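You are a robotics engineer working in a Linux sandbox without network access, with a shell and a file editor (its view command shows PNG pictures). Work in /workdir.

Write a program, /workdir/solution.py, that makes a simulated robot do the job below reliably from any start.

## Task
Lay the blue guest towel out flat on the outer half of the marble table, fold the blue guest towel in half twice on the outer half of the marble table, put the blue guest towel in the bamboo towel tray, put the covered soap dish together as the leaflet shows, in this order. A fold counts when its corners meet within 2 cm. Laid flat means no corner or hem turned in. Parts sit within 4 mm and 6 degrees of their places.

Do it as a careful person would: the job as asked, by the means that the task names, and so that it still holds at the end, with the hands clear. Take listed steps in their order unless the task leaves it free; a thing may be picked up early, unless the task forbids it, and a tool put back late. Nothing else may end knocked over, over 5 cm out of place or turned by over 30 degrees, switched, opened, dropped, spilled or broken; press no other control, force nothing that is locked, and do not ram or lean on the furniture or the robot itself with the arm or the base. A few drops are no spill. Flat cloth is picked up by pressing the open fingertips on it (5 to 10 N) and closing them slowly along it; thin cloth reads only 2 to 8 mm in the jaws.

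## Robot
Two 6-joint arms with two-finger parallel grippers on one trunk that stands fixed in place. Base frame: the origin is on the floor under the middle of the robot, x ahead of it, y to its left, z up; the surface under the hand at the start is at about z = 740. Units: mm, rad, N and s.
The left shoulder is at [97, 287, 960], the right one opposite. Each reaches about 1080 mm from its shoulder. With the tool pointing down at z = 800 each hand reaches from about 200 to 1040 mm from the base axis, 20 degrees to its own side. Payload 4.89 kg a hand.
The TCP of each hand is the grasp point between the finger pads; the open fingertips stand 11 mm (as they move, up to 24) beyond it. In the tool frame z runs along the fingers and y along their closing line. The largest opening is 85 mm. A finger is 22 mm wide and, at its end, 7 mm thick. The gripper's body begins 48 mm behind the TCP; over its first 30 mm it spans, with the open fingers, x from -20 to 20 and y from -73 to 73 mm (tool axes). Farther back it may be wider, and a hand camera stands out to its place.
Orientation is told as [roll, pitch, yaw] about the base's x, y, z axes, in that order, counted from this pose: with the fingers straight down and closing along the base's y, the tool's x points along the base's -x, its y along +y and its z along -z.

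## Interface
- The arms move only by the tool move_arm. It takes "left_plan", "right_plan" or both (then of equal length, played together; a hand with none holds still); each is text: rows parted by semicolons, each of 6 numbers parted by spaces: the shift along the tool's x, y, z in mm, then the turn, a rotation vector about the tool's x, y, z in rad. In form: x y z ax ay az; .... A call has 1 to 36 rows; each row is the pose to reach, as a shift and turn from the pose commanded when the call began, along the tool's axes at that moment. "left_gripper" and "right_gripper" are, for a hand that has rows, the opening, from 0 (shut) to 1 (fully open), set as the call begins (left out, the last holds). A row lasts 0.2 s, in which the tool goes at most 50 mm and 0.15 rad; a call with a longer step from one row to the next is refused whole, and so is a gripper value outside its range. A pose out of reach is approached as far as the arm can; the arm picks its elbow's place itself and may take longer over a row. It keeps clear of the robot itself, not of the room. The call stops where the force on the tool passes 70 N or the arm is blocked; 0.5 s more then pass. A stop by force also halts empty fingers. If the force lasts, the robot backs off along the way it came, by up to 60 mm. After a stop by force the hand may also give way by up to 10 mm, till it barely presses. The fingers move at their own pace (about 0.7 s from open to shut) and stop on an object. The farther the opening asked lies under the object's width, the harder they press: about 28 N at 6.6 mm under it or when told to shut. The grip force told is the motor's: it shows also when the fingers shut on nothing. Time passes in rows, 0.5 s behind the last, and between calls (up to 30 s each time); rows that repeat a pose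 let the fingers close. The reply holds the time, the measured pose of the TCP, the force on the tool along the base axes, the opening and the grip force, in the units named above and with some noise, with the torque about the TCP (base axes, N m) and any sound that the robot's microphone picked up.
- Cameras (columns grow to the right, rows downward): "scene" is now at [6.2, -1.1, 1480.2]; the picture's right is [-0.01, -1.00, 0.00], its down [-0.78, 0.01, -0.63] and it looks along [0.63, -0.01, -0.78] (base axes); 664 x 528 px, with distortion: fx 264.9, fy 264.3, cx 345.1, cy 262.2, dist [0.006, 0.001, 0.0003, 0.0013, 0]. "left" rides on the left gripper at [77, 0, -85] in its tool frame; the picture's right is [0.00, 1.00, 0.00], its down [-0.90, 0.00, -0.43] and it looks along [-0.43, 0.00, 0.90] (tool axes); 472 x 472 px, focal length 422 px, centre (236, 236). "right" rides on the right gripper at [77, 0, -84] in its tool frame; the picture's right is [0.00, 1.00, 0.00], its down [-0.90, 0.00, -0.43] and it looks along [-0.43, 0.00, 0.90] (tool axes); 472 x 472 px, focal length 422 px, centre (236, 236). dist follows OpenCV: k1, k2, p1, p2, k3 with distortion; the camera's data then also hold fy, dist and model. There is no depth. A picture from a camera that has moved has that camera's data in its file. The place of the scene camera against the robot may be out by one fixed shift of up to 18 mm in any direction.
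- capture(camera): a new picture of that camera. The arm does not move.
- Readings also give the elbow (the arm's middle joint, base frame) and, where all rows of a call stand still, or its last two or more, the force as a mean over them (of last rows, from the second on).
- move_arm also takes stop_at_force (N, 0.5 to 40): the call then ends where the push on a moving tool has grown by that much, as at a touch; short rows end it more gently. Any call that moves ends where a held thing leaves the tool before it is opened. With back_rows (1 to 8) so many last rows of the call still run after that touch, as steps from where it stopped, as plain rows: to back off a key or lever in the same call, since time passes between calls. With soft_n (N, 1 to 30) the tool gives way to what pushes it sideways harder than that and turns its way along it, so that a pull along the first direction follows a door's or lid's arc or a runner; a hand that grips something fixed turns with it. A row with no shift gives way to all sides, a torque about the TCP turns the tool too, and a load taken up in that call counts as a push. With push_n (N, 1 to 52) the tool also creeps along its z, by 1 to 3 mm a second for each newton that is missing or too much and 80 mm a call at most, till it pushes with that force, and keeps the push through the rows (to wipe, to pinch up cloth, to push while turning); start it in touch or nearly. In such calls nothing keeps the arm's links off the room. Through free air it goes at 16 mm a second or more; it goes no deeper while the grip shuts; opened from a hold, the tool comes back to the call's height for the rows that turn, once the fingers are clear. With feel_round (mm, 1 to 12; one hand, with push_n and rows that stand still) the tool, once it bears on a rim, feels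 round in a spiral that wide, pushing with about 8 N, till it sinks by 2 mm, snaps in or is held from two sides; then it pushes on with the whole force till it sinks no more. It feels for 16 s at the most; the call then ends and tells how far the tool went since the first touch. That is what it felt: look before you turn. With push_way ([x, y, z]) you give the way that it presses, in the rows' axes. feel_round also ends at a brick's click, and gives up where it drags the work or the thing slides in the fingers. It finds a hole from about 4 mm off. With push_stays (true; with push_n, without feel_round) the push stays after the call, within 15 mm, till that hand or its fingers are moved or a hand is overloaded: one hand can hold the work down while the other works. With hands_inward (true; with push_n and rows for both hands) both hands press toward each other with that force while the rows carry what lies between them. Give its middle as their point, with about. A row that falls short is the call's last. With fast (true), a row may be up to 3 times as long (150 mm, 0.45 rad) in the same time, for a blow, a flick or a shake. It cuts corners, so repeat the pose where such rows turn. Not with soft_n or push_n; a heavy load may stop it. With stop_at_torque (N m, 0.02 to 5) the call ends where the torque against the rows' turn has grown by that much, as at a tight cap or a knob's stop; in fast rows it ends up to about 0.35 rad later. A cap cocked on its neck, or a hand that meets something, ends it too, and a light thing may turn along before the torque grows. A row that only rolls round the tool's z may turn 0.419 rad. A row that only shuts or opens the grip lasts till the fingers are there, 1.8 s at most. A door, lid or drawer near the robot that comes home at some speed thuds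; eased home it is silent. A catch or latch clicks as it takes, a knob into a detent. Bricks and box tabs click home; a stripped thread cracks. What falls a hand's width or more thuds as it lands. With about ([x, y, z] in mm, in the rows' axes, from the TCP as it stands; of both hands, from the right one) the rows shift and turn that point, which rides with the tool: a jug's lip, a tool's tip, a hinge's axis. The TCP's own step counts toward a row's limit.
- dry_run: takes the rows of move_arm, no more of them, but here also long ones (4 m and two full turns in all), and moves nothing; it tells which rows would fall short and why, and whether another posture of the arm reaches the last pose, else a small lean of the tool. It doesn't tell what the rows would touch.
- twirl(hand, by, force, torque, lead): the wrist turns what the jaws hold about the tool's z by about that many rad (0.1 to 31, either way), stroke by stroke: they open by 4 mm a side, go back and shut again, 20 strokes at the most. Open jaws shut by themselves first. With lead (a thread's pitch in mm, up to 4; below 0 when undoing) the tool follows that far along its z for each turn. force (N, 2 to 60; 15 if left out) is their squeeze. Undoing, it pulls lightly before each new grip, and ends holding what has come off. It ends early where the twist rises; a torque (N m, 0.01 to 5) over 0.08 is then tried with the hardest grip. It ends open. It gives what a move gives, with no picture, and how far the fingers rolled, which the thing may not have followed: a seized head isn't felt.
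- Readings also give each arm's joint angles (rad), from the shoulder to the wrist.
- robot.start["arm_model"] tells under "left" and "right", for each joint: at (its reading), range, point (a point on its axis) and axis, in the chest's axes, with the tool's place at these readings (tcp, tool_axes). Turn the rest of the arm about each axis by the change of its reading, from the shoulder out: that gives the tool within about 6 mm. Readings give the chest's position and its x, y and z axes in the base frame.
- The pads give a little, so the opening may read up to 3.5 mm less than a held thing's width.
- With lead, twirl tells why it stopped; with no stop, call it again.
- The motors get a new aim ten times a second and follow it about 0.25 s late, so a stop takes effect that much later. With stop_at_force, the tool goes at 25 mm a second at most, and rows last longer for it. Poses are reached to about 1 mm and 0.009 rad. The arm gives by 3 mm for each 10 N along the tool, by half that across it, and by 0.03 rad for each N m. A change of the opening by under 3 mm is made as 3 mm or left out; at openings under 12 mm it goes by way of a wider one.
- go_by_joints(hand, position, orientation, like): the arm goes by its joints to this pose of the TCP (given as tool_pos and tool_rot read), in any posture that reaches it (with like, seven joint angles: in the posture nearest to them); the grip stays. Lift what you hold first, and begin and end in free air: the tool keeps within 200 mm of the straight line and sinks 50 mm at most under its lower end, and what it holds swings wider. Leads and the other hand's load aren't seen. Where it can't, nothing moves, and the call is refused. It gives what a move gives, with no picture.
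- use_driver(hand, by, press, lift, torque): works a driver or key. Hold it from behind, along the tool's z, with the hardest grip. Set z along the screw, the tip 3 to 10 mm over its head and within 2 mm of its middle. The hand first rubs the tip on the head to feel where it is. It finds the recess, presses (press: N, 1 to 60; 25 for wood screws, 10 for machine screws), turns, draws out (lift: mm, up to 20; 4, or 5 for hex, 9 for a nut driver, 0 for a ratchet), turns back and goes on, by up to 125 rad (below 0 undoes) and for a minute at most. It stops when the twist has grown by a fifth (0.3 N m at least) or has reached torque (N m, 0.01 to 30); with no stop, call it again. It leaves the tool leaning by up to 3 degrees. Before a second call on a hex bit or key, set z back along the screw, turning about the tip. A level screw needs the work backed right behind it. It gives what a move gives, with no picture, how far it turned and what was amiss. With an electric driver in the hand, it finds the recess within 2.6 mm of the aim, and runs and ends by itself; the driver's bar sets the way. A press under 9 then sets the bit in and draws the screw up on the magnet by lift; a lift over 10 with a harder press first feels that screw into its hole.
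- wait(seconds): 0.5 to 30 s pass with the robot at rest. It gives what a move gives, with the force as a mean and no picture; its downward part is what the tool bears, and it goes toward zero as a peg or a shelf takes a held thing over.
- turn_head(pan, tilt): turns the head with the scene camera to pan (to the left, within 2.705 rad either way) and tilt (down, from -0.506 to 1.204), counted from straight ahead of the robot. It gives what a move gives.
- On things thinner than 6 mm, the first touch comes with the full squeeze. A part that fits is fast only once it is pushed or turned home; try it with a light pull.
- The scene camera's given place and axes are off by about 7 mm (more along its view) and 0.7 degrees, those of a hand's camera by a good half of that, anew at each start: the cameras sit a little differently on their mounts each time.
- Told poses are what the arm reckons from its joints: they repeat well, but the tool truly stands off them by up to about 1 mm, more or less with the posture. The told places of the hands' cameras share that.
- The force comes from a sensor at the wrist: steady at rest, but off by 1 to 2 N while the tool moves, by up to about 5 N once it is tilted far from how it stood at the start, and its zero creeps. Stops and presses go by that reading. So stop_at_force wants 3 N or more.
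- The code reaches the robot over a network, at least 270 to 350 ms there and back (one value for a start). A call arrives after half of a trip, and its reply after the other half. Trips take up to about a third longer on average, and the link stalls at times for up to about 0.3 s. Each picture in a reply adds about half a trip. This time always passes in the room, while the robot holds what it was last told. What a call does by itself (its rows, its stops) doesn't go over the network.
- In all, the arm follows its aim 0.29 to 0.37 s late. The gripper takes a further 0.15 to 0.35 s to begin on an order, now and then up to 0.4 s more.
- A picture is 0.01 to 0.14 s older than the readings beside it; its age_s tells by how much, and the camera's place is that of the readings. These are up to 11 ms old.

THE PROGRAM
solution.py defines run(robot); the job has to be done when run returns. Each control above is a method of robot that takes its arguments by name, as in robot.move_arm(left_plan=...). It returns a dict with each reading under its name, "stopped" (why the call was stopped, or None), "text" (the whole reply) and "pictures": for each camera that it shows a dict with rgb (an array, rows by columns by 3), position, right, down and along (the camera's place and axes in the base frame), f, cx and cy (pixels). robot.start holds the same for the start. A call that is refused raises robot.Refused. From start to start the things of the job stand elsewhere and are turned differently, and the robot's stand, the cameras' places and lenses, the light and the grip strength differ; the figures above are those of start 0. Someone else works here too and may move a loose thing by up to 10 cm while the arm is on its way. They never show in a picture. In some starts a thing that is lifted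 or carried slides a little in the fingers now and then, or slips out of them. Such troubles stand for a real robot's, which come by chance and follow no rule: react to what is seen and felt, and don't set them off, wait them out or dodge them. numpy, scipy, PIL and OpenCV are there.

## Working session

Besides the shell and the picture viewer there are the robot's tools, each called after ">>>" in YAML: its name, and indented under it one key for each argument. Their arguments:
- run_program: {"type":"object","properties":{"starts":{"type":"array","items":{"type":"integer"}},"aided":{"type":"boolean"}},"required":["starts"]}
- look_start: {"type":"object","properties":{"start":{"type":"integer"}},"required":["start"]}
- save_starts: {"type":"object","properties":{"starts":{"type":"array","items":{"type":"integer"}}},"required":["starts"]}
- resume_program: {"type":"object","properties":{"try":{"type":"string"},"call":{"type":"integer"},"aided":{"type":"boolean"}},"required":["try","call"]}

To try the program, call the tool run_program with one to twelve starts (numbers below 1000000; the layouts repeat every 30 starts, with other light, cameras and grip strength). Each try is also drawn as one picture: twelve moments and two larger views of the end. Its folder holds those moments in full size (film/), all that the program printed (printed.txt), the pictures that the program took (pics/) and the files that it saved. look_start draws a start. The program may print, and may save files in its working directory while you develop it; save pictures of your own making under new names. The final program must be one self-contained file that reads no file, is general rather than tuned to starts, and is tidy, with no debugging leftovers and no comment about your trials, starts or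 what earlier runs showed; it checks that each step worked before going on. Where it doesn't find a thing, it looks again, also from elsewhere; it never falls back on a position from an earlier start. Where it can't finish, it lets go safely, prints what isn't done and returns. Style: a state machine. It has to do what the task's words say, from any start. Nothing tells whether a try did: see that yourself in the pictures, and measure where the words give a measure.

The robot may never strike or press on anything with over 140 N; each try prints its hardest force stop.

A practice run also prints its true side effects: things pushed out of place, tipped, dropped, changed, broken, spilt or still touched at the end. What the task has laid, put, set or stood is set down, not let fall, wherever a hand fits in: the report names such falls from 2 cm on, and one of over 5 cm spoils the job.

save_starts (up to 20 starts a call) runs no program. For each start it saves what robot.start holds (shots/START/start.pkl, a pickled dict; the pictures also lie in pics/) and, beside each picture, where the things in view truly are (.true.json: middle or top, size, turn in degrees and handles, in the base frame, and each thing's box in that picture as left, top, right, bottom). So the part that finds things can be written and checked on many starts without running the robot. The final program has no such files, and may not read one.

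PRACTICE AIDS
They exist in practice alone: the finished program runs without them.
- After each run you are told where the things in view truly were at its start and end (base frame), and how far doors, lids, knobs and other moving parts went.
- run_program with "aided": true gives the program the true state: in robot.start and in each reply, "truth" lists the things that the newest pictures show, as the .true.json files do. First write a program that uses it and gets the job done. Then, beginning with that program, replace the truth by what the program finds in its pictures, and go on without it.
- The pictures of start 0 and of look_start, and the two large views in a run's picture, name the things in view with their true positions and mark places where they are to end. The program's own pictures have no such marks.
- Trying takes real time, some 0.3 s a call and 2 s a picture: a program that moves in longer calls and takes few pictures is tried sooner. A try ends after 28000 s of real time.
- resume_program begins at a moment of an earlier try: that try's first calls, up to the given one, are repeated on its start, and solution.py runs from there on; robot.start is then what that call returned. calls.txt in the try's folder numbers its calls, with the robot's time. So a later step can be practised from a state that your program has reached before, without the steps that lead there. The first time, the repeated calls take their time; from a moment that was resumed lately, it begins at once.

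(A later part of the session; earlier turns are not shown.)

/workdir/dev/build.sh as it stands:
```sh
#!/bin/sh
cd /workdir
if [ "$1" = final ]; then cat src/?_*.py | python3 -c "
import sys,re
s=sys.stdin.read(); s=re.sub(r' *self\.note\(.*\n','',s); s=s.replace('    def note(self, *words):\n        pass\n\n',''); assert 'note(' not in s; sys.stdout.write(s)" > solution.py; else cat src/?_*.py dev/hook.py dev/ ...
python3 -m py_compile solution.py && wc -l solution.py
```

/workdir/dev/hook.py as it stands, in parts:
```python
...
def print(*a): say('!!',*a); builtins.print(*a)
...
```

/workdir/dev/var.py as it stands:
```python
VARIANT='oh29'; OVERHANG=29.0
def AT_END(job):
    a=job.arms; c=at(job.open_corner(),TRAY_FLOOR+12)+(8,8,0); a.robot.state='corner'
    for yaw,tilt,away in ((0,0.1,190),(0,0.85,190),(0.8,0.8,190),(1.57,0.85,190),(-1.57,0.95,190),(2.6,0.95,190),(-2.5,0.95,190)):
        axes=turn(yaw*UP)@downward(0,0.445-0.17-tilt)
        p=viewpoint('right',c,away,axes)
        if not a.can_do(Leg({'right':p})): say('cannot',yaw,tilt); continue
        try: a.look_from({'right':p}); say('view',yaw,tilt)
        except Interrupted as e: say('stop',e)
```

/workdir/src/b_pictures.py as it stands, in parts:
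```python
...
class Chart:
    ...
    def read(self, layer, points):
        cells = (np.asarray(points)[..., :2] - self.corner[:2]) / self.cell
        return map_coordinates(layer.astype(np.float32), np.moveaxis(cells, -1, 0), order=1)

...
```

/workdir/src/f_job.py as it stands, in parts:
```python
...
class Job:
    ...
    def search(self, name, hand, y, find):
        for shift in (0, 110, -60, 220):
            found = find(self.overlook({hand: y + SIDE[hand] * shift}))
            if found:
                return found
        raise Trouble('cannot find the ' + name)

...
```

```bash
cd /workdir && echo "VARIANT='base'" > dev/var.py && dev/build.sh dev/restab.py dev/res.py dev/var.py && cd dev && timeout 300 python3 mock2.py 3 2>&1 | tail -15
```

```text
2022 solution.py
Giving up: could not bring out the corners of the towel
Not done: lay the towel out flat
Not done: fold the towel in half
Not done: fold the towel in half again
Not done: put the towel in the tray
Not done: put the soap dish together
sim time 515.6999999999999
```

```bash
cd /workdir && cat dev/mock2.py | head -80
```

```text
"""Kinematic stand-in with a crude renderer; the towel's shape is scripted by the job's state."""
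import pickle,json,numpy as np,sys,os,cv2
G={'__name__':'sol'}
os.makedirs('/tmp/mock',exist_ok=True); os.chdir('/tmp/mock')
exec(compile(open('/workdir/solution.py').read(),'solution.py','exec'),G)
globals().update({k:v for k,v in G.items() if not k.startswith('__') and k!='print'})
class Refused(Exception): pass
class Mock:
    Refused=Refused
    def __init__(s,n):
        s.start=pickle.load(open(f'/workdir/shots/{n}/start.pkl','rb'))
        T=json.load(open(f'/workdir/shots/{n}/pics/000_scene.true.json'))['things']
        s.o={k:v for k,v in s.start.items() if k not in('pictures','arm_model')}
        s.P={h:Pose(np.array(s.o[h+'_tool_pos']),downward(*s.o[h+'_tool_rot'][::-1])) for h in HANDS}
        s.things=[]; s.held=None; s.start['truth']=T
        for t in T:
            sh={'bamboo drain grid':GRID,'lavender guest soap':SOAP,'china soap dish cover':COVER,'china soap dish':DISH,'soap board':BOARD,'bamboo towel tray':TRAY}.get(t['name'])
            if sh: s.things.append([sh,level(np.array(t['centre'])-UP*(14 if sh is TRAY else sh.size[2]/2),np.radians(t['yaw']+(90 if sh is BOARD else 0)))])
            if sh is BOARD: s.tx,s.ty=t['centre'][0]+5,t['centre'][1]-355
        c=np.array([s.tx,s.ty,746.]); s.towel=c+np.array([[-110,-100,0],[-50,0,0],[-60,120,0],[20,60,0],[110,20,0],[90,-70,0],[0,-60,0]])
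    def rect(s,c,a,b,z): s.towel=at(c,z)+np.array([[-a,-b,0],[-a,b,0],[a,b,0],[a,-b,0]])/2
    def move_arm(s,**a):
        n=[]; st=s.spy.state; job=s.job
        for h in s.P:
            if h+'_plan' in a:
                rows=np.array([[float(v) for v in r.split()] for r in a[h+'_plan'].split(';')]); n.append(len(rows))
                assert 1<=len(rows)<=36
                q=np.vstack([np.zeros(6),rows])
                assert np.linalg.norm(np.diff(q[:,:3],axis=0),axis=1).max()<=50,'step'
                r=Rotation.from_rotvec(q[:,3:]); assert (r[:-1].inv()*r[1:]).magnitude().max()<=.15+1e-6,'turn'
                if h+'_gripper' in a:
                    assert 0<=a[h+'_gripper']<=1; w=85*a[h+'_gripper']; was=s.o[h+'_gripper_force']; tip=to_base(s.P[h],UP*20); s.o[h+'_gripper_force']=0
                    if st=='fetch_part' and w<PARTS[job.seated].width:
                        th=min((t for t in s.things if t[0] is PARTS[job.seated].shape),key=lambda t:distance(t[1].place[:2],tip[:2])); s.held=(h,th,compose(inverse(s.P[h]),th[1])); w=PARTS[job.seated].width-1; s.o[h+'_gripper_force']=28
                    elif w==0:
                        w=5; s.o[h+'_gripper_force']=28
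                        if st in('make_room','return_tray'): th=[t for t in s.things if t[0] is TRAY][0]; s.held=(h,th,compose(inverse(s.P[h]),th[1]))
                    elif was:
                        s.held=None
                        if st=='lay_out': s.rect((job.front+175,job.middle_y),296,446,746)
                        if st=='fold_lengthwise': s.rect((job.front+107,job.middle_y),150,446,746)
                        if st=='fold_across': s.rect((job.front+107,job.middle_y-112),150,225,753)
                        if st=='stow': s.rect(job.tray.place,150,225,759)
                    s.o[h+'_width']=w
                P0=s.P[h]; s.P[h]=compose(s.P[h],Pose(rows[-1,:3],turn(rows[-1,3:])))
                if st=='slide_to_edge' and 'push_n' in a: s.towel=to_base(s.P[h],to_own(P0,s.towel))
                for r in rows:
                    if stretch(h,compose(P0,Pose(r[:3],turn(r[3:]))))>812: print('REACH',st,h,to_base(P0,r[:3]).round())
                s.o[h+'_tool_pos']=list(s.P[h].place.round(1)); s.o[h+'_tool_rot']=list(Rotation.from_matrix(s.P[h].axes@np.diag([-1.,1,-1])).as_euler('xyz'))
                s.o[h+'_ft_force']=[0,0,7 if 'push_n' in a else 0]
                if s.held and s.held[0]==h:
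                    old=s.held[1][1]; s.held[1][1]=compose(s.P[h],s.held[2])
                    if st=='return_tray': s.towel=s.towel+s.held[1][1].place-old.place
        assert len(set(n))==1
        s.o['t']+=.2*n[0]+1.0
        return dict(s.o,pictures={})
    def dry_run(s,**a): return dict(text='dry',stopped=None)
    def wait(s,seconds): return dict(s.o,pictures={})
    def capture(s,camera):
        s.o['t']+=.35; cam=compose(s.P[camera],CAMERA); im=np.full((1416,1416,3),(70,55,30),np.uint8)
        def poly(P,col,hull=True):
            own=to_own(cam,P)
            if own[:,2].min()<5:
                if not hull: return
                own=own[own[:,2]>5]
                if len(own)<3: return
            px=np.rint(((236+422*own[:,:2]/own[:,2:])*3-.5)*4).astype(np.int32)
            cv2.fillPoly(im,[cv2.convexHull(px) if hull else px],col,shift=2)
        X,Y=np.meshgrid(np.linspace(s.tx-215,s.tx+600,12),np.linspace(s.ty-635,s.ty+635,12)); poly(np.c_[X.ravel(),Y.ravel(),X.ravel()*0+740],(225,225,220))
        col={TRAY:(190,140,70),BOARD:(150,160,170),DISH:(240,240,240),GRID:(170,110,50),SOAP:(180,140,210),COVER:(235,235,235)}
        L=sorted(s.things,key=lambda t:(t[0] not in(TRAY,BOARD),t[0] is not DISH,t[0].middle(t[1])[2]))
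        for sh,p in L[:2]: poly(to_base(p,sh.vertices),col[sh])
        poly(s.towel,(70,130,200),False)
        for sh,p in L[2:]:
            for v,ch,c in sh.pieces[::-1]: poly(to_base(p,v),(60,100,190) if ch is blueness else col[sh])
        w=s.o[camera+'_width']
        for sd in(-1,1): poly(to_base(s.P[camera],prism(22,6.5,.5,-40,fingertip(w),(0,sd*(w/2+3.3)))),(60,60,60))
        im=cv2.resize(im,(472,472),interpolation=cv2.INTER_AREA); cv2.imwrite('/tmp/mock/%03d.png'%s.spy.n,im[...,::-1])
        return dict(text='taken',stopped=None,truth=[dict(name='blue guest towel',own_corners=s.towel[:4],lies_open=1)],pictures={camera:dict(rgb=im,position=cam.place,right=cam.axes[:,0],down=cam.axes[:,1],along=cam.axes[:,2],f=422,cx=236,cy=236)})
m=Mock(int(sys.argv[1])); old=G['SETUP']
```

>>> resume_program:
  try: "025_start54"
  call: 85
  aided: true

```text
start 54: the program ran to its end; ended at 203 s after 24 calls; force stops 0; side effects: gs tray was pushed out of place; picture: runs/026_start54/film.png
truly, at the start (base frame, mm): blue guest towel middle [494.0, 95.0, 762.0], its own corners [[600.0, 31.0, 743.0], [488.0, 53.0, 743.0], [404.0, 0.0, 776.0], [489.0, 255.0, 747.0]], 29% lying open; outer half of the marble table top [513.0, 100.0, 740.0], turned 90.0 degrees; tray top [442.0, -218.0, 746.0], turned -89.0 degrees; bamboo drain grid middle [410.0, 485.0, 759.0], turned 176.0 degrees; lavender guest soap middle [350.0, 396.0, 759.0], turned -119.0 degrees; lavender guest soap middle [437.0, 395.0, 759.0], turned 74.0 degrees; china soap dish cover middle [665.0, 528.0, 786.0], turned -162.0 degrees; china soap dish middle [520.0, 455.0, 758.0], turned -90.0 degrees; soap board middle [508.0, 455.0, 744.0], turned -90.0 degrees;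 bamboo towel tray middle [442.0, -218.0, 754.0], turned -89.0 degrees; soap dish leaflet middle [814.0, 216.0, 873.0], turned -89.0 degrees
truly, at the end (base frame, mm): blue guest towel middle [460.0, -370.0, 757.0], its own corners [[391.0, -484.0, 755.0], [388.0, -471.0, 749.0], [392.0, -470.0, 769.0], [393.0, -484.0, 762.0]], 27% lying open; outer half of the marble table top [513.0, 100.0, 740.0], turned 90.0 degrees; tray top [444.0, -361.0, 746.0], turned -89.0 degrees; bamboo drain grid middle [410.0, 485.0, 759.0], turned 176.0 degrees; lavender guest soap middle [350.0, 396.0, 759.0], turned -119.0 degrees; lavender guest soap middle [437.0, 395.0, 759.0], turned 74.0 degrees; china soap dish cover middle [665.0, 528.0, 786.0], turned -162.0 degrees; bamboo towel tray middle [444.0, -361.0, 754.0], turned -89.0 degrees; china soap dish middle [520.0, 455.0, 758.0], turned -90.0 degrees; soap board middle [508.0, 455.0, 744.0], turned -90.0 degrees
Not done: lay the towel out flat
Not done: fold the towel in half
Not done: fold the towel in half again
Not done: put the towel in the tray
Not done: put the soap dish together
```

>>> resume_program:
  try: "025_start53"
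  call: 53
  aided: true

```text
start 53: the program ran to its end; ended at 729 s after 303 calls; force stops 0; side effects: gs tray was pushed out of place; picture: runs/027_start53/film.png
truly, at the start (base frame, mm): blue guest towel middle [726.0, 19.0, 762.0], its own corners [[806.0, -70.0, 743.0], [706.0, -13.0, 742.0], [620.0, -37.0, 775.0], [781.0, 179.0, 747.0]], 30% lying open; outer half of the marble table top [713.0, 50.0, 740.0], turned 90.0 degrees; tray top [635.0, -295.0, 746.0], turned -91.0 degrees; bamboo drain grid middle [568.0, 488.0, 755.0], turned -126.0 degrees; lavender guest soap middle [562.0, 382.0, 759.0], turned -107.0 degrees; lavender guest soap middle [628.0, 355.0, 759.0], turned -93.0 degrees; china soap dish cover middle [833.0, 405.0, 787.0], turned -90.0 degrees; bamboo towel tray middle [635.0, -295.0, 754.0], turned -91.0 degrees; soap board middle [708.0, 405.0, 744.0], turned -90.0 degrees; china soap dish middle [720.0, 405.0, 758.0], turned -90.0 degrees
truly, at the end (base frame, mm): blue guest towel middle [641.0, -416.0, 759.0], its own corners [[577.0, -517.0, 770.0], [572.0, -529.0, 765.0], [577.0, -532.0, 754.0], [579.0, -522.0, 749.0]], 26% lying open; outer half of the marble table top [713.0, 50.0, 740.0], turned 90.0 degrees; tray top [635.0, -411.0, 746.0], turned -92.0 degrees; bamboo drain grid middle [568.0, 488.0, 755.0], turned -126.0 degrees; lavender guest soap middle [562.0, 382.0, 759.0], turned -107.0 degrees; lavender guest soap middle [628.0, 355.0, 759.0], turned -93.0 degrees; china soap dish cover middle [833.0, 405.0, 787.0], turned -90.0 degrees; bamboo towel tray middle [635.0, -411.0, 754.0], turned -92.0 degrees; china soap dish middle [720.0, 405.0, 758.0], turned -90.0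 degrees; soap board middle [708.0, 405.0, 744.0], turned -90.0 degrees
Interrupted: stopped in row 5 (right hand): the held thing left the tool; the commanded pose is now the measured one
Interrupted: stopped in row 8 (left hand): the held thing left the tool; the commanded pose is now the measured one
Not done: put the towel in the tray
Not done: put the soap dish together
```

>>> resume_program:
  try: "025_start32"
  call: 55
  aided: true

```text
start 32: the program ran to its end; ended at 269 s after 85 calls; force stops 0; side effects: gs tray was pushed out of place; picture: runs/028_start32/film.png
truly, at the start (base frame, mm): blue guest towel middle [543.0, 25.0, 761.0], its own corners [[640.0, -52.0, 743.0], [534.0, -12.0, 743.0], [422.0, -39.0, 785.0], [557.0, 190.0, 747.0]], 32% lying open; outer half of the marble table top [613.0, 50.0, 740.0], turned 90.0 degrees; tray top [544.0, -250.0, 746.0], turned -91.0 degrees; bamboo drain grid middle [474.0, 445.0, 759.0], turned -94.0 degrees; lavender guest soap middle [430.0, 302.0, 756.0], turned 62.0 degrees; lavender guest soap middle [507.0, 301.0, 757.0], turned -103.0 degrees; china soap dish cover middle [733.0, 405.0, 787.0], turned -90.0 degrees; china soap dish middle [620.0, 405.0, 758.0], turned -90.0 degrees; soap board middle [608.0, 405.0, 744.0], turned -90.0 degrees; bamboo towel tray middle [544.0, -250.0, 754.0], turned -91.0 degrees
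truly, at the end (base frame, mm): blue guest towel middle [555.0, -456.0, 758.0], its own corners [[479.0, -561.0, 755.0], [478.0, -558.0, 749.0], [477.0, -551.0, 769.0], [483.0, -562.0, 760.0]], 26% lying open; outer half of the marble table top [613.0, 50.0, 740.0], turned 90.0 degrees; tray top [543.0, -444.0, 746.0], turned -90.0 degrees; bamboo drain grid middle [474.0, 445.0, 759.0], turned -94.0 degrees; lavender guest soap middle [430.0, 302.0, 756.0], turned 62.0 degrees; lavender guest soap middle [507.0, 301.0, 757.0], turned -103.0 degrees; china soap dish cover middle [733.0, 405.0, 787.0], turned -90.0 degrees; bamboo towel tray middle [543.0, -444.0, 754.0], turned -90.0 degrees; china soap dish middle [620.0, 405.0, 758.0], turned -90.0 degrees; soap board middle [608.0, 405.0, 744.0], turned -90.0 degrees
Interrupted: stopped in row 2 (right hand): the held thing left the tool; the commanded pose is now the measured one
Not done: put the towel in the tray
Not done: put the soap dish together
```

```bash
cd /workdir; cat runs/026_start54/log.txt | cut -c1-200; echo; grep -v '^  *[0-9]\+ \+[0-9.]\+ ' runs/027_start53/log.txt | grep -v '^      towel' | cut -c1-200 | head -150
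```

```text
start 025_start54 F2 base 151.8 151.8
RESULT F2 [ -2. -12.   7.] [ -1. -12.  15.] [ 2.  1. 21.] base [327. -83. 743.] spread 14
    1 154.3  8 r [429.8  14.8 980.1] F[ 0 -1  1] g0 w85.1  
    3 158.2 11 r [ 412.1 -400.8 1039.2] F[ 0 -1  2] g0 w85.1  
slide_to_edge (call 4)
    5 162.2 13 r [395.3  30.7 778.9] F[0 0 2] g0 w85.1  
    6 163.7  3 r [396.   30.7 775.4] F[0 0 2] g0 w85.1 push_n 
    7 165.2  3 r [395.7  30.7 771.5] F[ 0 -1  2] g0 w85.1 push_n 
    8 166.7  3 r [395.9  30.6 768.5] F[ 0 -1  3] g0 w85.1 push_n 
    9 168.3  3 r [395.6  30.7 766.7] F[0 0 4] g0 w85.1 push_n 
   10 172.0 14 r [341.3 188.7 763.8] F[ 1 -3  7] g2 w86.0 push_n 
   11 173.3  2 r [340.5 189.  837.6] F[ 0 -1  0] g0 w85.1  
   12 175.2  5 r [406.6 140.7 973.7] F[-1  0  1] g0 w85.1  
      towel [[273, 61, 748], [276, 73, 737], [276, 74, 762], [274, 60, 755]] 0.27
    NOTE edge 298.6 [272.1  58.5 753. ]
RESULT slide_to_edge [ -3 -12  11] [ -2 -13  18] [ 0  1 25] base [276  73 737] spread 14
stow (call 13)
    NOTE lean 48.7
   14 178.6  7 r [276.7  54.6 850.3] F[ 2  0 -1] g0 w85.1  
   15 180.9  7 r [280.5 109.3 749.5] F[ 0 -1  0] g0 w85.1  
   16 182.8  5 r [279.4  89.8 763.3] F[ 1  0 -1] g0 w48.3  
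   17 184.9  6 r [278.4  76.2 766.8] F[1 0 0] g36 w8.7  
   18 190.8 25 r [ 499.1 -186.3 1045.6] F[0 0 1] g36 w8.7  
   19 196.6 24 r [ 396.3 -452.4  786.2] F[ 2 -1  0] g36 w8.7  
   20 198.3  1 r [ 396.3 -452.4  786.2] F[ 1 -1  0] g0 w40.0  
   21 199.8  3 r [ 395.9 -481.4  820.4] F[1 0 0] g0 w40.0  
   22 202.1  7 r [ 478.8 -361.2  988.7] F[ 0 -2  2] g0 w85.1  
      towel [[391, -484, 755], [388, -471, 749], [392, -470, 769], [393, -484, 762]] 0.27
RESULT stow [  3 -13   6] [  5 -13  13] [ 4  1 20] base [ 388 -471  749] spread 14
    stack 227.3 152.9 True
    in tray [ -9.1 -18.   18.9]
!! Not done: lay the towel out flat
!! Not done: fold the towel in half
!! Not done: fold the towel in half again
!! Not done: put the towel in the tray
!! Not done: put the soap dish together
wall 97

start 025_start53 F1 base 93.2 93.2
check_strip (call 0)
    NOTE left strip [532.5 306.9 749.8] 4.0 145.4
    NOTE right strip [ 525.1 -152.6  749.8] 5.2 141.4
    NOTE striplength 459.6 0.6
RESULT F1 left [  3 -17  12] right [ -2 -12  12] base [536 302 743] [ 527 -140  743]
draw_strip_aside (call 3)
check_strip (call 8)
    NOTE left strip [539.1 272.2 749.8] 4.0 142.9
    NOTE right strip [ 523.3 -183.9  749.8] 4.6 143.6
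    NOTE striplength 456.3 -4.6
RESULT F1 left [  2 -16  12] right [ -1 -12  12] base [538 269 743] [ 525 -172  743]
fold_across (call 11)
    NOTE left S0 None None None 51.0
    NOTE left S1 [ 523.4 -162.8  749.8] 204.2
    NOTE end [array([ 580.6, -112.4,  769. ])]
RESULT F2 [ -2 -12  10] [12 -2 16] [17 19 24] base [ 522 -153  743] spread 36
    stack 235.0 152.0 True
check_stack (call 28)
inspect_towel (call 28)
    whole True area 0.253 flaw 10.4 [154.  220.7 144.6 233.4] fill 0.95 
shake_out (call 31)
    NOTE pinched [ 548.5 -140.   746.5] 34.0 4.0 7.4
    NOTE pinched [ 548.5 -140.   746.5] 26.0 3.0 0.0
    NOTE pinched [ 548.5 -140.   746.5] 40.0 6.0 1.6
lay_in_line (call 46)
!! Interrupted: stopped in row 5 (right hand): the held thing left the tool; the commanded pose is now the measured one
recover (call 49)
inspect_towel (call 49)
    whole True area 0.266 flaw 23.8 [129.  261.9  75.7 295.7] fill 0.75 [(array([657.5,  84.2, 774.1]), np.float32(0.27)), (array([ 561. , -161.2,  757.9]), np.float32(0.54))]
take_corners (call 55)
    NOTE true [96, 26]
lay_out (call 62)
!! Interrupted: stopped in row 8 (left hand): the held thing left the tool; the commanded pose is now the measured one
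recover (call 65)
lay_in_line (call 65)
inspect_towel (call 70)
    whole True area 0.520 flaw inf  fill 0.67 [(array([609. , 201.8, 746.5]), np.float32(0.35)), (array([ 782.9, -198.9,  754.7]), np.float32(0.64))]
take_corners (call 74)
    NOTE true [3, 33]
lay_out (call 80)
    NOTE half 215.8 [5.1, 4.3]
inspect_towel (call 86)
    whole True area 0.477 flaw inf  fill 0.61 [(array([569.4, 269.5, 763.2]), np.float32(0.45)), (array([771.2, 125. , 746.5]), np.float32(0.33))]
take_corners (call 90)
    NOTE true [38, 1]
lay_out (call 96)
    NOTE half 102.5 [7.4, 3.9]
lay_in_line (call 100)
inspect_towel (call 105)
    whole True area 0.478 flaw inf  fill 0.67 [(array([641. , 263.8, 746.5]), np.float32(0.32)), (array([ 772.3, -204.1,  756.6]), np.float32(0.6))]
take_corners (call 109)
    NOTE true [1, 6]
lay_out (call 116)
    NOTE half 235.2 [4.3, 4.7]
inspect_towel (call 122)
    whole True area 0.454 flaw inf  fill 0.58 [(array([779.8, 276.2, 746.5]), np.float32(0.27)), (array([593.7, 120.9, 751.3]), np.float32(0.4))]
take_corners (call 126)
    NOTE true [0, 19]
lay_out (call 132)
    NOTE half 117.1 [3.5, 5.1]
inspect_towel (call 137)
    whole True area 0.828 flaw 30.3 [261.7 322.2 311.2 404.2] fill 0.86 [(array([776.1, 232.7, 774.5]), np.float32(0.47)), (array([790.9, -76.5, 755.9]), np.float32(0.37))]
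take_corners (call 142)
    NOTE true [4, 65]
lay_out (call 148)
    NOTE half 129.7 [3.1, 6.2]
inspect_towel (call 153)
    whole True area 0.615 flaw 38.7 [259.9 354.4 219.7 334.9] fill 0.84 [(array([493.6,  54. , 747. ]), np.float32(0.32)), (array([ 513.1, -219.1,  746.5]), np.float32(0.56))]
take_corners (call 161)
    NOTE true [11, 73]
lay_out (call 167)
    NOTE half 119.5 [3.5, 5.5]
inspect_towel (call 173)
    whole True area 0.758 flaw 22.5 [268.  319.2 291.2 352.8] fill 0.90 [(array([802.4, -84.8, 746.5]), np.float32(0.31)), (array([515.9, -92.3, 746.5]), np.float32(0.32))]
take_corners (call 178)
    NOTE true [2, 5]
lay_out (call 185)
    NOTE half 130.7 [5.9, 0.0]
lay_in_line (call 187)
inspect_towel (call 192)
    whole True area 0.409 flaw inf  fill 0.61 [(array([767.4, 248.9, 760.9]), np.float32(0.62)), (array([ 649.6, -207.1,  746.7]), np.float32(0.31))]
take_corners (call 196)
    NOTE true [3, 3]
lay_out (call 202)
    NOTE half 235.1 [5.1, 4.7]
inspect_towel (call 208)
    whole True area 0.484 flaw inf  fill 0.56 [(array([813.4, 254.6, 758.5]), np.float32(0.28)), (array([576. , 124.4, 749. ]), np.float32(0.33))]
take_corners (call 212)
    NOTE true [2, 3]
lay_out (call 218)
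    NOTE half 125.1 [3.1, 3.1]
inspect_towel (call 223)
    whole True area 0.966 flaw 4.0 [288.9 437.5 294.6 434.7] fill 0.98 
fold_lengthwise (call 228)
    NOTE corners [(array([809.4, 261.7, 746.5]), array([521.2, 250.5, 746.5])), (array([ 830.1, -175.3,  746.5]), array([ 535.8, -181.6,  746.5]))]
    NOTE left S0 [536.4 252.7 746.5] 155.5 38.3 38.3
    NOTE right S0 [ 557.9 -187.8  746.5] 158.6 31.7 31.7
    NOTE left S1 [535.9 252.3 746.5] 142.8
    NOTE right S1 [ 558.7 -188.4  746.5] 146.4
    NOTE end [array([579.2, 226.5, 755.9]), array([ 589.3, -183. ,  756.1])]
check_strip (call 244)
    NOTE left strip [535.2 256.4 749.8] 12.2 148.2
    NOTE right strip [ 548.6 -201.2  749.8] 3.3 143.6
    NOTE striplength 457.9 3.9
RESULT F1 left [ -9 -14   2] right [  0 -12  14] base [545 257 743] [ 550 -189  743]
fold_across (call 247)
    NOTE left S0 None None None 51.0
    NOTE left S1 [ 542.9 -177.9  749.8] 190.5
    NOTE end [array([ 597.6, -123.8,  769.9])]
RESULT F2 [ -1 -12   5] [-7 -8 17] [ 2 -1 22] base [ 543 -168  743] spread 12
    stack 229.7 150.3 True
check_stack (call 263)
    SPREAD est 11.6 true 12.0 views 3
slide_to_edge (call 272)
    NOTE edge 500.3 [469.1  53.3 753. ]
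RESULT slide_to_edge [ -2 -12   5] [-9 -9 18] [-1  0 25] base [477  64 738] spread 13
stow (call 279)
    NOTE lean 48.7
RESULT stow [ -2 -10   5] [-7 -7 16] [-2  5 21] base [ 579 -522  749] spread 15
    stack 228.0 147.0 True
    in tray [-5.7 -8.7 19. ]
!! Not done: put the towel in the tray
!! Not done: put the soap dish together
wall 1595
```

```bash
cd /workdir && cat runs/028_start32/log.txt | cut -c1-200
```

```text
start 025_start32 F1 base 103.6 103.6
check_strip (call 0)
    1 105.0  2 l [534.4 217.4 944.7] F[ 0 -1  0] g0 w84.7 | r [ 517.7 -151.8  944.1] F[0 1 0] g0 w84.7  
    NOTE left strip [442.8 257.4 749.8] 1.7 143.8
    NOTE right strip [ 415.9 -191.3  749.8] 2.4 144.5
    NOTE striplength 449.4 -7.8
RESULT F1 left [ -1 -11  12] right [-4 -6 11] base [441 259 743] [ 421 -185  743]
draw_strip_aside (call 3)
    4 110.4 13 r [ 493.9 -103.8  767.6] F[0 0 0] g0 w84.7  
    5 112.0  3 r [ 494.  -103.8  760.1] F[0 0 1] g0 w84.7 push_n 
    6 113.7  3 r [ 494.1 -103.9  757.8] F[-1  0  6] g1 w85.1 push_n 
    7 115.1  2 r [ 494.  -124.3  757. ] F[0 3 6] g2 w86.1 push_n 
    8 116.5  2 r [ 493.5 -125.2  837.9] F[0 0 0] g0 w84.7  
check_strip (call 8)
    9 120.0 12 l [533.7 195.  943.1] F[0 1 0] g0 w84.7 | r [ 516.3 -173.9  941.4] F[0 0 0] g0 w84.7  
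      towel [[417, -210, 754], [420, -204, 743], [438, 239, 743], [438, 228, 755]] 0.51
    NOTE left strip [440.2 237.7 749.8] 1.6 142.9
    NOTE right strip [ 414.9 -210.8  749.8] 2.6 145.6
    NOTE striplength 449.2 -7.2
RESULT F1 left [  0 -11  12] right [-3 -6 11] base [438 239 743] [ 420 -204  743]
fold_across (call 11)
   12 124.2  8 r [ 469.5 -472.3 1061.4] F[0 0 0] g0 w84.7  
   13 127.4 11 l [489.1 216.2 890.9] F[0 0 0] g0 w60.0  
   14 129.2  4 l [489.5 216.1 771.7] F[0 0 0] g0 w60.0  
   15 130.8  3 l [489.4 216.5 765.8] F[ 0 -1  3] g1 w60.0 push_n 
   16 132.4  3 l [489.5 216.4 764.6] F[-1  0  5] g0 w60.0 push_n 
   17 135.6  2 l [489.8 216.2 770.2] F[ 1 -2  7] g36 w10.8 push_n 
   18 140.2 18 l [479.6 -13.  902.1] F[0 0 0] g33 w10.1  
      towel [[414, -184, 754], [417, -179, 743], [440, 12, 866], [443, 20, 891]] 0.28
    NOTE left S0 [ 413.5 -185.9  749.8] 247.2 42.3 51.0
   20 143.2  7 l [474.5 -83.3 860.6] F[0 0 0] g33 w10.1  
      towel [[414, -184, 754], [417, -179, 743], [431, -59, 828], [435, -53, 852]] 0.27
    NOTE left S1 [ 413.5 -185.6  749.8] 185.6
   22 146.3  8 l [ 473.3 -135.6  793.2] F[0 0 1] g33 w10.1  
    NOTE end [array([ 473.4, -135.5,  769.4])]
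   23 148.2  1 l [ 473.1 -135.6  793.1] F[0 0 0] g0 w50.0  
   24 150.5  7 l [ 470.  -190.5  842.5] F[0 0 0] g0 w50.0  
   25 151.9  2 l [ 469.8 -190.2  899.6] F[0 0 0] g0 w50.0  
   26 156.2 16 l [ 465.1  486.3 1063.1] F[0 0 0] g0 w50.0  
   27 159.2 10 r [ 526.6 -100.8  980.6] F[0 0 0] g0 w84.7  
      towel [[414, -186, 749], [418, -181, 743], [417, -174, 761], [416, -186, 755]] 0.27
RESULT F2 [-4 -5  6] [-2 -5 12] [-1  7 18] base [ 418 -181  743] spread 12
    stack 225.9 153.8 True
check_stack (call 28)
   29 163.4  9 r [ 389.4 -169.6  847.1] F[ 2 -1  2] g0 w84.7  
   31 167.9 13 r [ 459.9 -154.5  843.7] F[-1  0  0] g0 w84.7  
   33 172.1 12 r [ 414.  -210.6  847.4] F[3 0 1] g0 w84.7  
    SPREAD est 14.5 true 12.4 views 3
   35 175.7  2 r [ 413.7 -210.9  899.9] F[2 0 2] g0 w84.7  
   36 179.7 15 r [ 509.7 -483.4 1040. ] F[0 0 1] g0 w84.7  
slide_to_edge (call 37)
   38 183.9 13 r [487.3 -62.3 776.6] F[0 0 0] g0 w84.7  
   39 185.5  3 r [487.5 -62.4 769.1] F[0 0 2] g0 w85.1 push_n 
   40 187.1  3 r [487.7 -62.5 766.2] F[0 0 4] g1 w85.1 push_n 
   41 191.7 18 r [437.4 146.6 763.4] F[ 1 -3  8] g3 w86.5 push_n 
   42 193.1  2 r [436.8 146.7 836.3] F[0 0 0] g0 w84.7  stopped in row 2 (right hand): the held thing left the tool; the commanded pose is now the measured one
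!! Interrupted: stopped in row 2 (right hand): the held thing left the tool; the commanded pose is now the measured one
recover (call 42)
   43 194.6  2 r [436.8 146.7 900. ] F[0 0 0] g0 w84.7  
find_stack (call 43)
   44 197.8 11 l [ 554.   147.6 1171.2] F[0 0 0] g0 w84.7 | r [ 553.9 -133.7 1171.4] F[0 1 0] g0 w84.7  
      towel [[370, 18, 742], [375, 25, 734], [370, 30, 755], [371, 19, 748]] 0.27
   47 201.1  5 l [ 428.2  270.6 1170.5] F[ 0 -1  0] g0 w84.7 | r [ 427.8  -11.1 1172. ] F[ 0 -1  1] g0 w84.7  
   50 204.3  6 l [ 468.7  487.5 1060.8] F[0 0 0] g0 w84.7  
   51 206.8  7 r [472.6 130.6 980.8] F[-1  0  0] g0 w84.7  
check_stack (call 52)
   53 210.6  8 r [342.7  32.6 848.8] F[ 3 -1  2] g0 w84.7  
   55 215.1 12 r [413.2  51.7 843.7] F[-1  0  0] g0 w84.7  
   57 219.4 12 r [370.1  -7.2 847.7] F[3 0 1] g0 w84.7  
    SPREAD est 12.3 true 12.0 views 3
   59 223.6  2 r [370.5  -7.3 899.1] F[2 0 1] g0 w84.7  
   60 227.6 15 r [ 512.7 -485.  1038.9] F[0 1 0] g0 w84.7  
slide_to_edge (call 61)
   62 232.5 17 r [439.8 145.4 776.5] F[0 0 1] g0 w84.7  
   63 234.2  3 r [439.3 145.  769. ] F[ 0 -1  2] g0 w85.1 push_n 
   64 235.8  3 r [439.6 145.1 766.2] F[ 0 -1  4] g1 w85.1 push_n 
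   65 237.0  1 r [440.3 148.4 765. ] F[ 0 -2  6] g2 w85.7 push_n 
   66 238.4  2 r [440.3 148.  838.1] F[0 0 0] g0 w84.7  
   67 240.4  5 r [502.5 101.2 974.5] F[-1  1  0] g0 w84.7  
      towel [[369, 21, 741], [375, 27, 734], [369, 33, 755], [370, 21, 748]] 0.27
    NOTE edge 399.8 [369.1  20.9 753. ]
RESULT slide_to_edge [-6 -6  7] [-5 -6 14] [-6  6 21] base [375  27 734] spread 12
stow (call 68)
    NOTE lean 48.7
   69 243.8  7 r [377.5  18.3 850.1] F[3 1 2] g0 w84.7  
   70 246.2  7 r [380.9  73.4 749.1] F[3 0 1] g0 w84.7  
   71 248.2  5 r [379.7  53.5 762. ] F[3 0 1] g0 w48.1  
   72 250.4  6 r [378.5  40.4 767. ] F[2 2 3] g38 w9.7  
   73 256.7 26 r [ 600.6 -269.4 1046.1] F[0 0 0] g38 w9.1  
   74 262.6 24 r [ 492.8 -533.5  786.1] F[3 1 2] g39 w9.1  
   75 264.4  1 r [ 492.  -533.4  786.6] F[3 0 1] g0 w40.5  
   76 266.0  3 r [ 489.8 -562.4  820.6] F[2 0 1] g0 w40.5  
   77 268.4  7 r [ 576.4 -443.4  988.7] F[-1  0 -1] g0 w85.1  
      towel [[479, -561, 755], [478, -558, 749], [477, -551, 769], [483, -562, 760]] 0.26
RESULT stow [ 1 -3  6] [ 5 -4 11] [-1  7 20] base [ 478 -558  749] spread 13
    stack 226.0 153.6 True
    in tray [-11.2 -13.   18.8]
!! Not done: put the towel in the tray
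!! Not done: put the soap dish together
wall 376
```

```bash
cd /workdir && sed -n 1,52p runs/027_start53/log.txt | cut -c1-200; cd dev; python3 f8.py 025 2>&1 | cut -c1-220; nproc; uptime
```

```text
start 025_start53 F1 base 93.2 93.2
check_strip (call 0)
    1  94.5  2 l [630.1 261.8 943.9] F[-1 -1 -1] g0 w85.0 | r [ 622.7 -104.7  943.7] F[0 0 0] g0 w84.6  
    NOTE left strip [532.5 306.9 749.8] 4.0 145.4
    NOTE right strip [ 525.1 -152.6  749.8] 5.2 141.4
    NOTE striplength 459.6 0.6
RESULT F1 left [  3 -17  12] right [ -2 -12  12] base [536 302 743] [ 527 -140  743]
draw_strip_aside (call 3)
    4  99.6 13 r [599.9 -63.8 767.1] F[0 0 0] g0 w84.6  
    5 101.1  3 r [600.6 -63.4 758.6] F[0 0 2] g1 w85.0 push_n 
    6 102.6  3 r [600.7 -63.6 756.6] F[-2 -1  6] g1 w85.4 push_n 
    7 104.1  3 r [599.9 -98.  755.8] F[-1  2  7] g1 w86.6 push_n 
    8 105.4  2 r [599.9 -99.1 837.1] F[0 0 0] g0 w84.6  
check_strip (call 8)
    9 108.6 12 l [629.3 227.2 943.9] F[0 1 0] g0 w85.0 | r [ 622.4 -140.9  941.2] F[-1  0  0] g0 w84.6  
      towel [[524, -184, 755], [525, -172, 743], [538, 269, 743], [540, 253, 755]] 0.52
    NOTE left strip [539.1 272.2 749.8] 4.0 142.9
    NOTE right strip [ 523.3 -183.9  749.8] 4.6 143.6
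    NOTE striplength 456.3 -4.6
RESULT F1 left [  2 -16  12] right [ -1 -12  12] base [538 269 743] [ 525 -172  743]
fold_across (call 11)
   12 113.6  8 r [ 564.  -436.6 1059.4] F[0 0 0] g0 w84.6  
   13 116.7 11 l [590.6 250.6 890.7] F[1 0 0] g0 w60.5  
   14 118.3  4 l [591.  251.3 771. ] F[0 0 0] g0 w60.5  
   15 119.8  3 l [590.9 251.3 764.9] F[0 1 2] g0 w60.5 push_n 
   16 121.3  3 l [590.7 251.1 763.5] F[ 1 -2  6] g2 w61.6 push_n 
   17 124.6  2 l [591.5 251.  770.4] F[ 0 -1  7] g13 w7.4 push_n 
   18 129.1 18 l [584.8  22.5 902.2] F[ 1 -1  0] g21 w4.7  
      towel [[521, -162, 755], [523, -150, 743], [559, 52, 881], [540, 38, 905]] 0.31
    NOTE left S0 None None None 51.0
   20 131.9  7 l [582.2 -42.  860.9] F[1 0 0] g20 w4.7  
      towel [[521, -162, 755], [523, -150, 743], [554, -14, 843], [536, -31, 864]] 0.29
    NOTE left S1 [ 523.4 -162.8  749.8] 204.2
   22 135.3 10 l [ 580.7 -112.4  792.9] F[1 1 1] g20 w4.7  
    NOTE end [array([ 580.6, -112.4,  769. ])]
   23 137.2  1 l [ 580.8 -112.3  792.9] F[1 0 1] g0 w49.9  
   24 139.4  7 l [ 579.1 -167.   843.2] F[ 0  0 -1] g0 w49.9  
   25 140.7  2 l [ 579.5 -167.2  899.7] F[ 0  0 -1] g0 w49.9  
   26 144.8 16 l [ 566.   522.4 1059.7] F[0 0 0] g0 w49.9  
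   27 148.5 10 r [632.9 -73.7 980.9] F[0 0 0] g0 w84.6  
      towel [[520, -165, 753], [522, -153, 743], [539, -134, 767], [534, -155, 759]] 0.27
RESULT F2 [ -2 -12  10] [12 -2 16] [17 19 24] base [ 522 -153  743] spread 36
    stack 235.0 152.0 True
check_stack (call 28)
inspect_towel (call 28)
   29 152.2 10 l [ 653.   183.4 1170.8] F[1 0 1] g0 w85.0 | r [ 650.5  -99.4 1171.7] F[ 0 -1  0] g0 w84.6  
    whole True area 0.253 flaw 10.4 [154.  220.7 144.6 233.4] fill 0.95 
shake_out (call 31)
   32 156.1  9 l [ 565.4  523.1 1060.2] F[1 0 0] g0 w85.0  
   33 159.0 10 r [ 547.1 -140.5  823.8] F[0 0 0] g0 w33.5  
   34 160.1  1 r [ 547.1 -140.6  823.8] F[0 0 0] g0 w33.5  
   35 163.2 12 r [ 547.6 -140.5  777.4] F[0 0 2] g0 w33.5 stop_at_force stopped in row 11 (right hand): the force on the tool changed by as much as was asked; the commanded pose now 
025:30  F1 L  -6 -16 R   1 -12 | r li  -1 -12 ui  -7 -10 t  -2   1 sp 13 | held 35.9 reach 197.1 w  7.1 flare  5.4 tip-t  57  43| 229.7 152.8 slide
025:32  F1 L  -1 -11 R  -4  -6 | l li  -3  -6 ui  11   4 t -43 140 sp 151 | held 107.7 reach 155.2 w  4.0 flare -10.1 tip-t  98 -95| 282.9 185.7 inspe
025:35  F1 L  -4 -11 R  -2  -8 | l li  -3  -8 ui  -6  -8 t  -5   5 sp 13 | held 39.2 reach 191.6 w 12.1 flare  6.6 tip-t  59  35| 229.0 153.9 slide
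025:36  F1 L   3  -9 R   1  -7 | l li  -1  -7 ui  -4  -3 t  -6   8 sp 16 | held 42.3 reach 171.6 w 11.2 flare 10.4 tip-t  62  38| 228.8 153.3 slide
025:38  F1 L  -3 -14 R  -1 -10 | l li  -2 -10 ui  -3 -10 t  -2   3 sp 13 | held 41.3 reach 191.2 w  7.3 flare  9.5 tip-t  55  44| 228.6 149.8 slide
025:39  F1 L  -6 -14 R   4 -19 | l li   2 -18 ui  -5 -10 t   0   0 sp 18 | held 29.9 reach 188.3 w  7.6 flare  8.2 tip-t  57  41| 231.2 150.3 slide
025:40  F1 L  -5 -16 R   1 -16 | r li   1 -16 ui  -1 -13 t   6   3 sp 20 | held 38.7 reach 202.2 w  8.4 flare  3.6 tip-t  52  38| 229.2 150.1 slide
025:41  F1 L  -3 -11 R  -5  -7 | l li  -6  -7 ui  -5  -8 t   0  10 sp 19 | held 41.6 reach 193.4 w 13.2 flare  0.7 tip-t  53  33| 227.8 151.5 slide
025:53  F1 L   3 -17 R  -2 -12 | l li  -2 -12 ui   4 -10 t   0   3 sp 15 | held 35.0 reach 173.5 w 11.3 flare  3.0 tip-t  58  35| 229.7 155.4 slide
025:54  F1 L  -3 -12 R  -1 -12 | l li  -2 -12 ui  -1 -12 t   2   1 sp 14 | held 37.8 reach 188.1 w  9.2 flare  0.7 tip-t  54  40| 229.1 151.3 slide
025:55  F1 L  -1 -14 R  -2 -12 | l li  -3 -12 ui   1 -12 t  -3  -2 sp 12 | held 39.4 reach 182.6 w  7.9 flare  1.2 tip-t  58  43| 227.5 156.3 slide
025:56  F1 L  -4 -16 R   0 -17 | l li  -2 -16 ui  -1 -16 t   3  -3 sp 16 | held 38.3 reach 188.5 w  6.3 flare -1.7 tip-t  54  42| 233.4 152.3 slide
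2
 07:08:51 up 13:48,  0 users,  load average: 0.00, 0.00, 0.00
```

```bash
cd /workdir && cat > dev/f9.py <<'E'
import sys,re,glob
for r in sys.argv[1:]:
  for d in sorted(glob.glob(f'/workdir/runs/{r}_*')):
    try: T=open(d+'/log.txt').read()
    except: continue
    for m in re.finditer(r'^fold_across \(call.*?(?=^[a-z_]+ \(call|\Z)',T,re.M|re.S):
        L=m.group(0).split('\n'); mv=[l for l in L if re.match(r' +\d+ +[\d.]+ +\d+ [lr] ',l)]
        k=max([i for i,l in enumerate(mv) if 'push_n' in l],default=None)
        if k is None: continue
        f=lambda l:re.search(r'F\[.*?\] (g\d+ w[\d.]+)',l).group(1)
        z=lambda l:re.search(r'\[ *[-\d.]+ +[-\d.]+ +([-\d.]+) *\] F\[ *-?\d+ +-?\d+ +(-?\d+)',l).groups()
        res=[l for l in L if l.startswith('RESULT F2')]
        print(d[-11:],'press',z(mv[k-1]),'shut',z(mv[k]),[f(l) for l in mv[k:k+4]],res[0][9:] if res else '')
E
python3 dev/f9.py 019 020 021 025 027 028
```

```text
Traceback (most recent call last):
  File "/workdir/dev/f9.py", line 13, in <module>
    print(d[-11:],'press',z(mv[k-1]),'shut',z(mv[k]),[f(l) for l in mv[k:k+4]],res[0][9:] if res else '')
                                                      ~^^^
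  File "/workdir/dev/f9.py", line 10, in <lambda>
    f=lambda l:re.search(r'F\[.*?\] (g\d+ w[\d.]+)',l).group(1)
               ^^^^^^^^^^^^^^^^^^^^^^^^^^^^^^^^^^^^^^^^^^^^^
AttributeError: 'NoneType' object has no attribute 'group'
```

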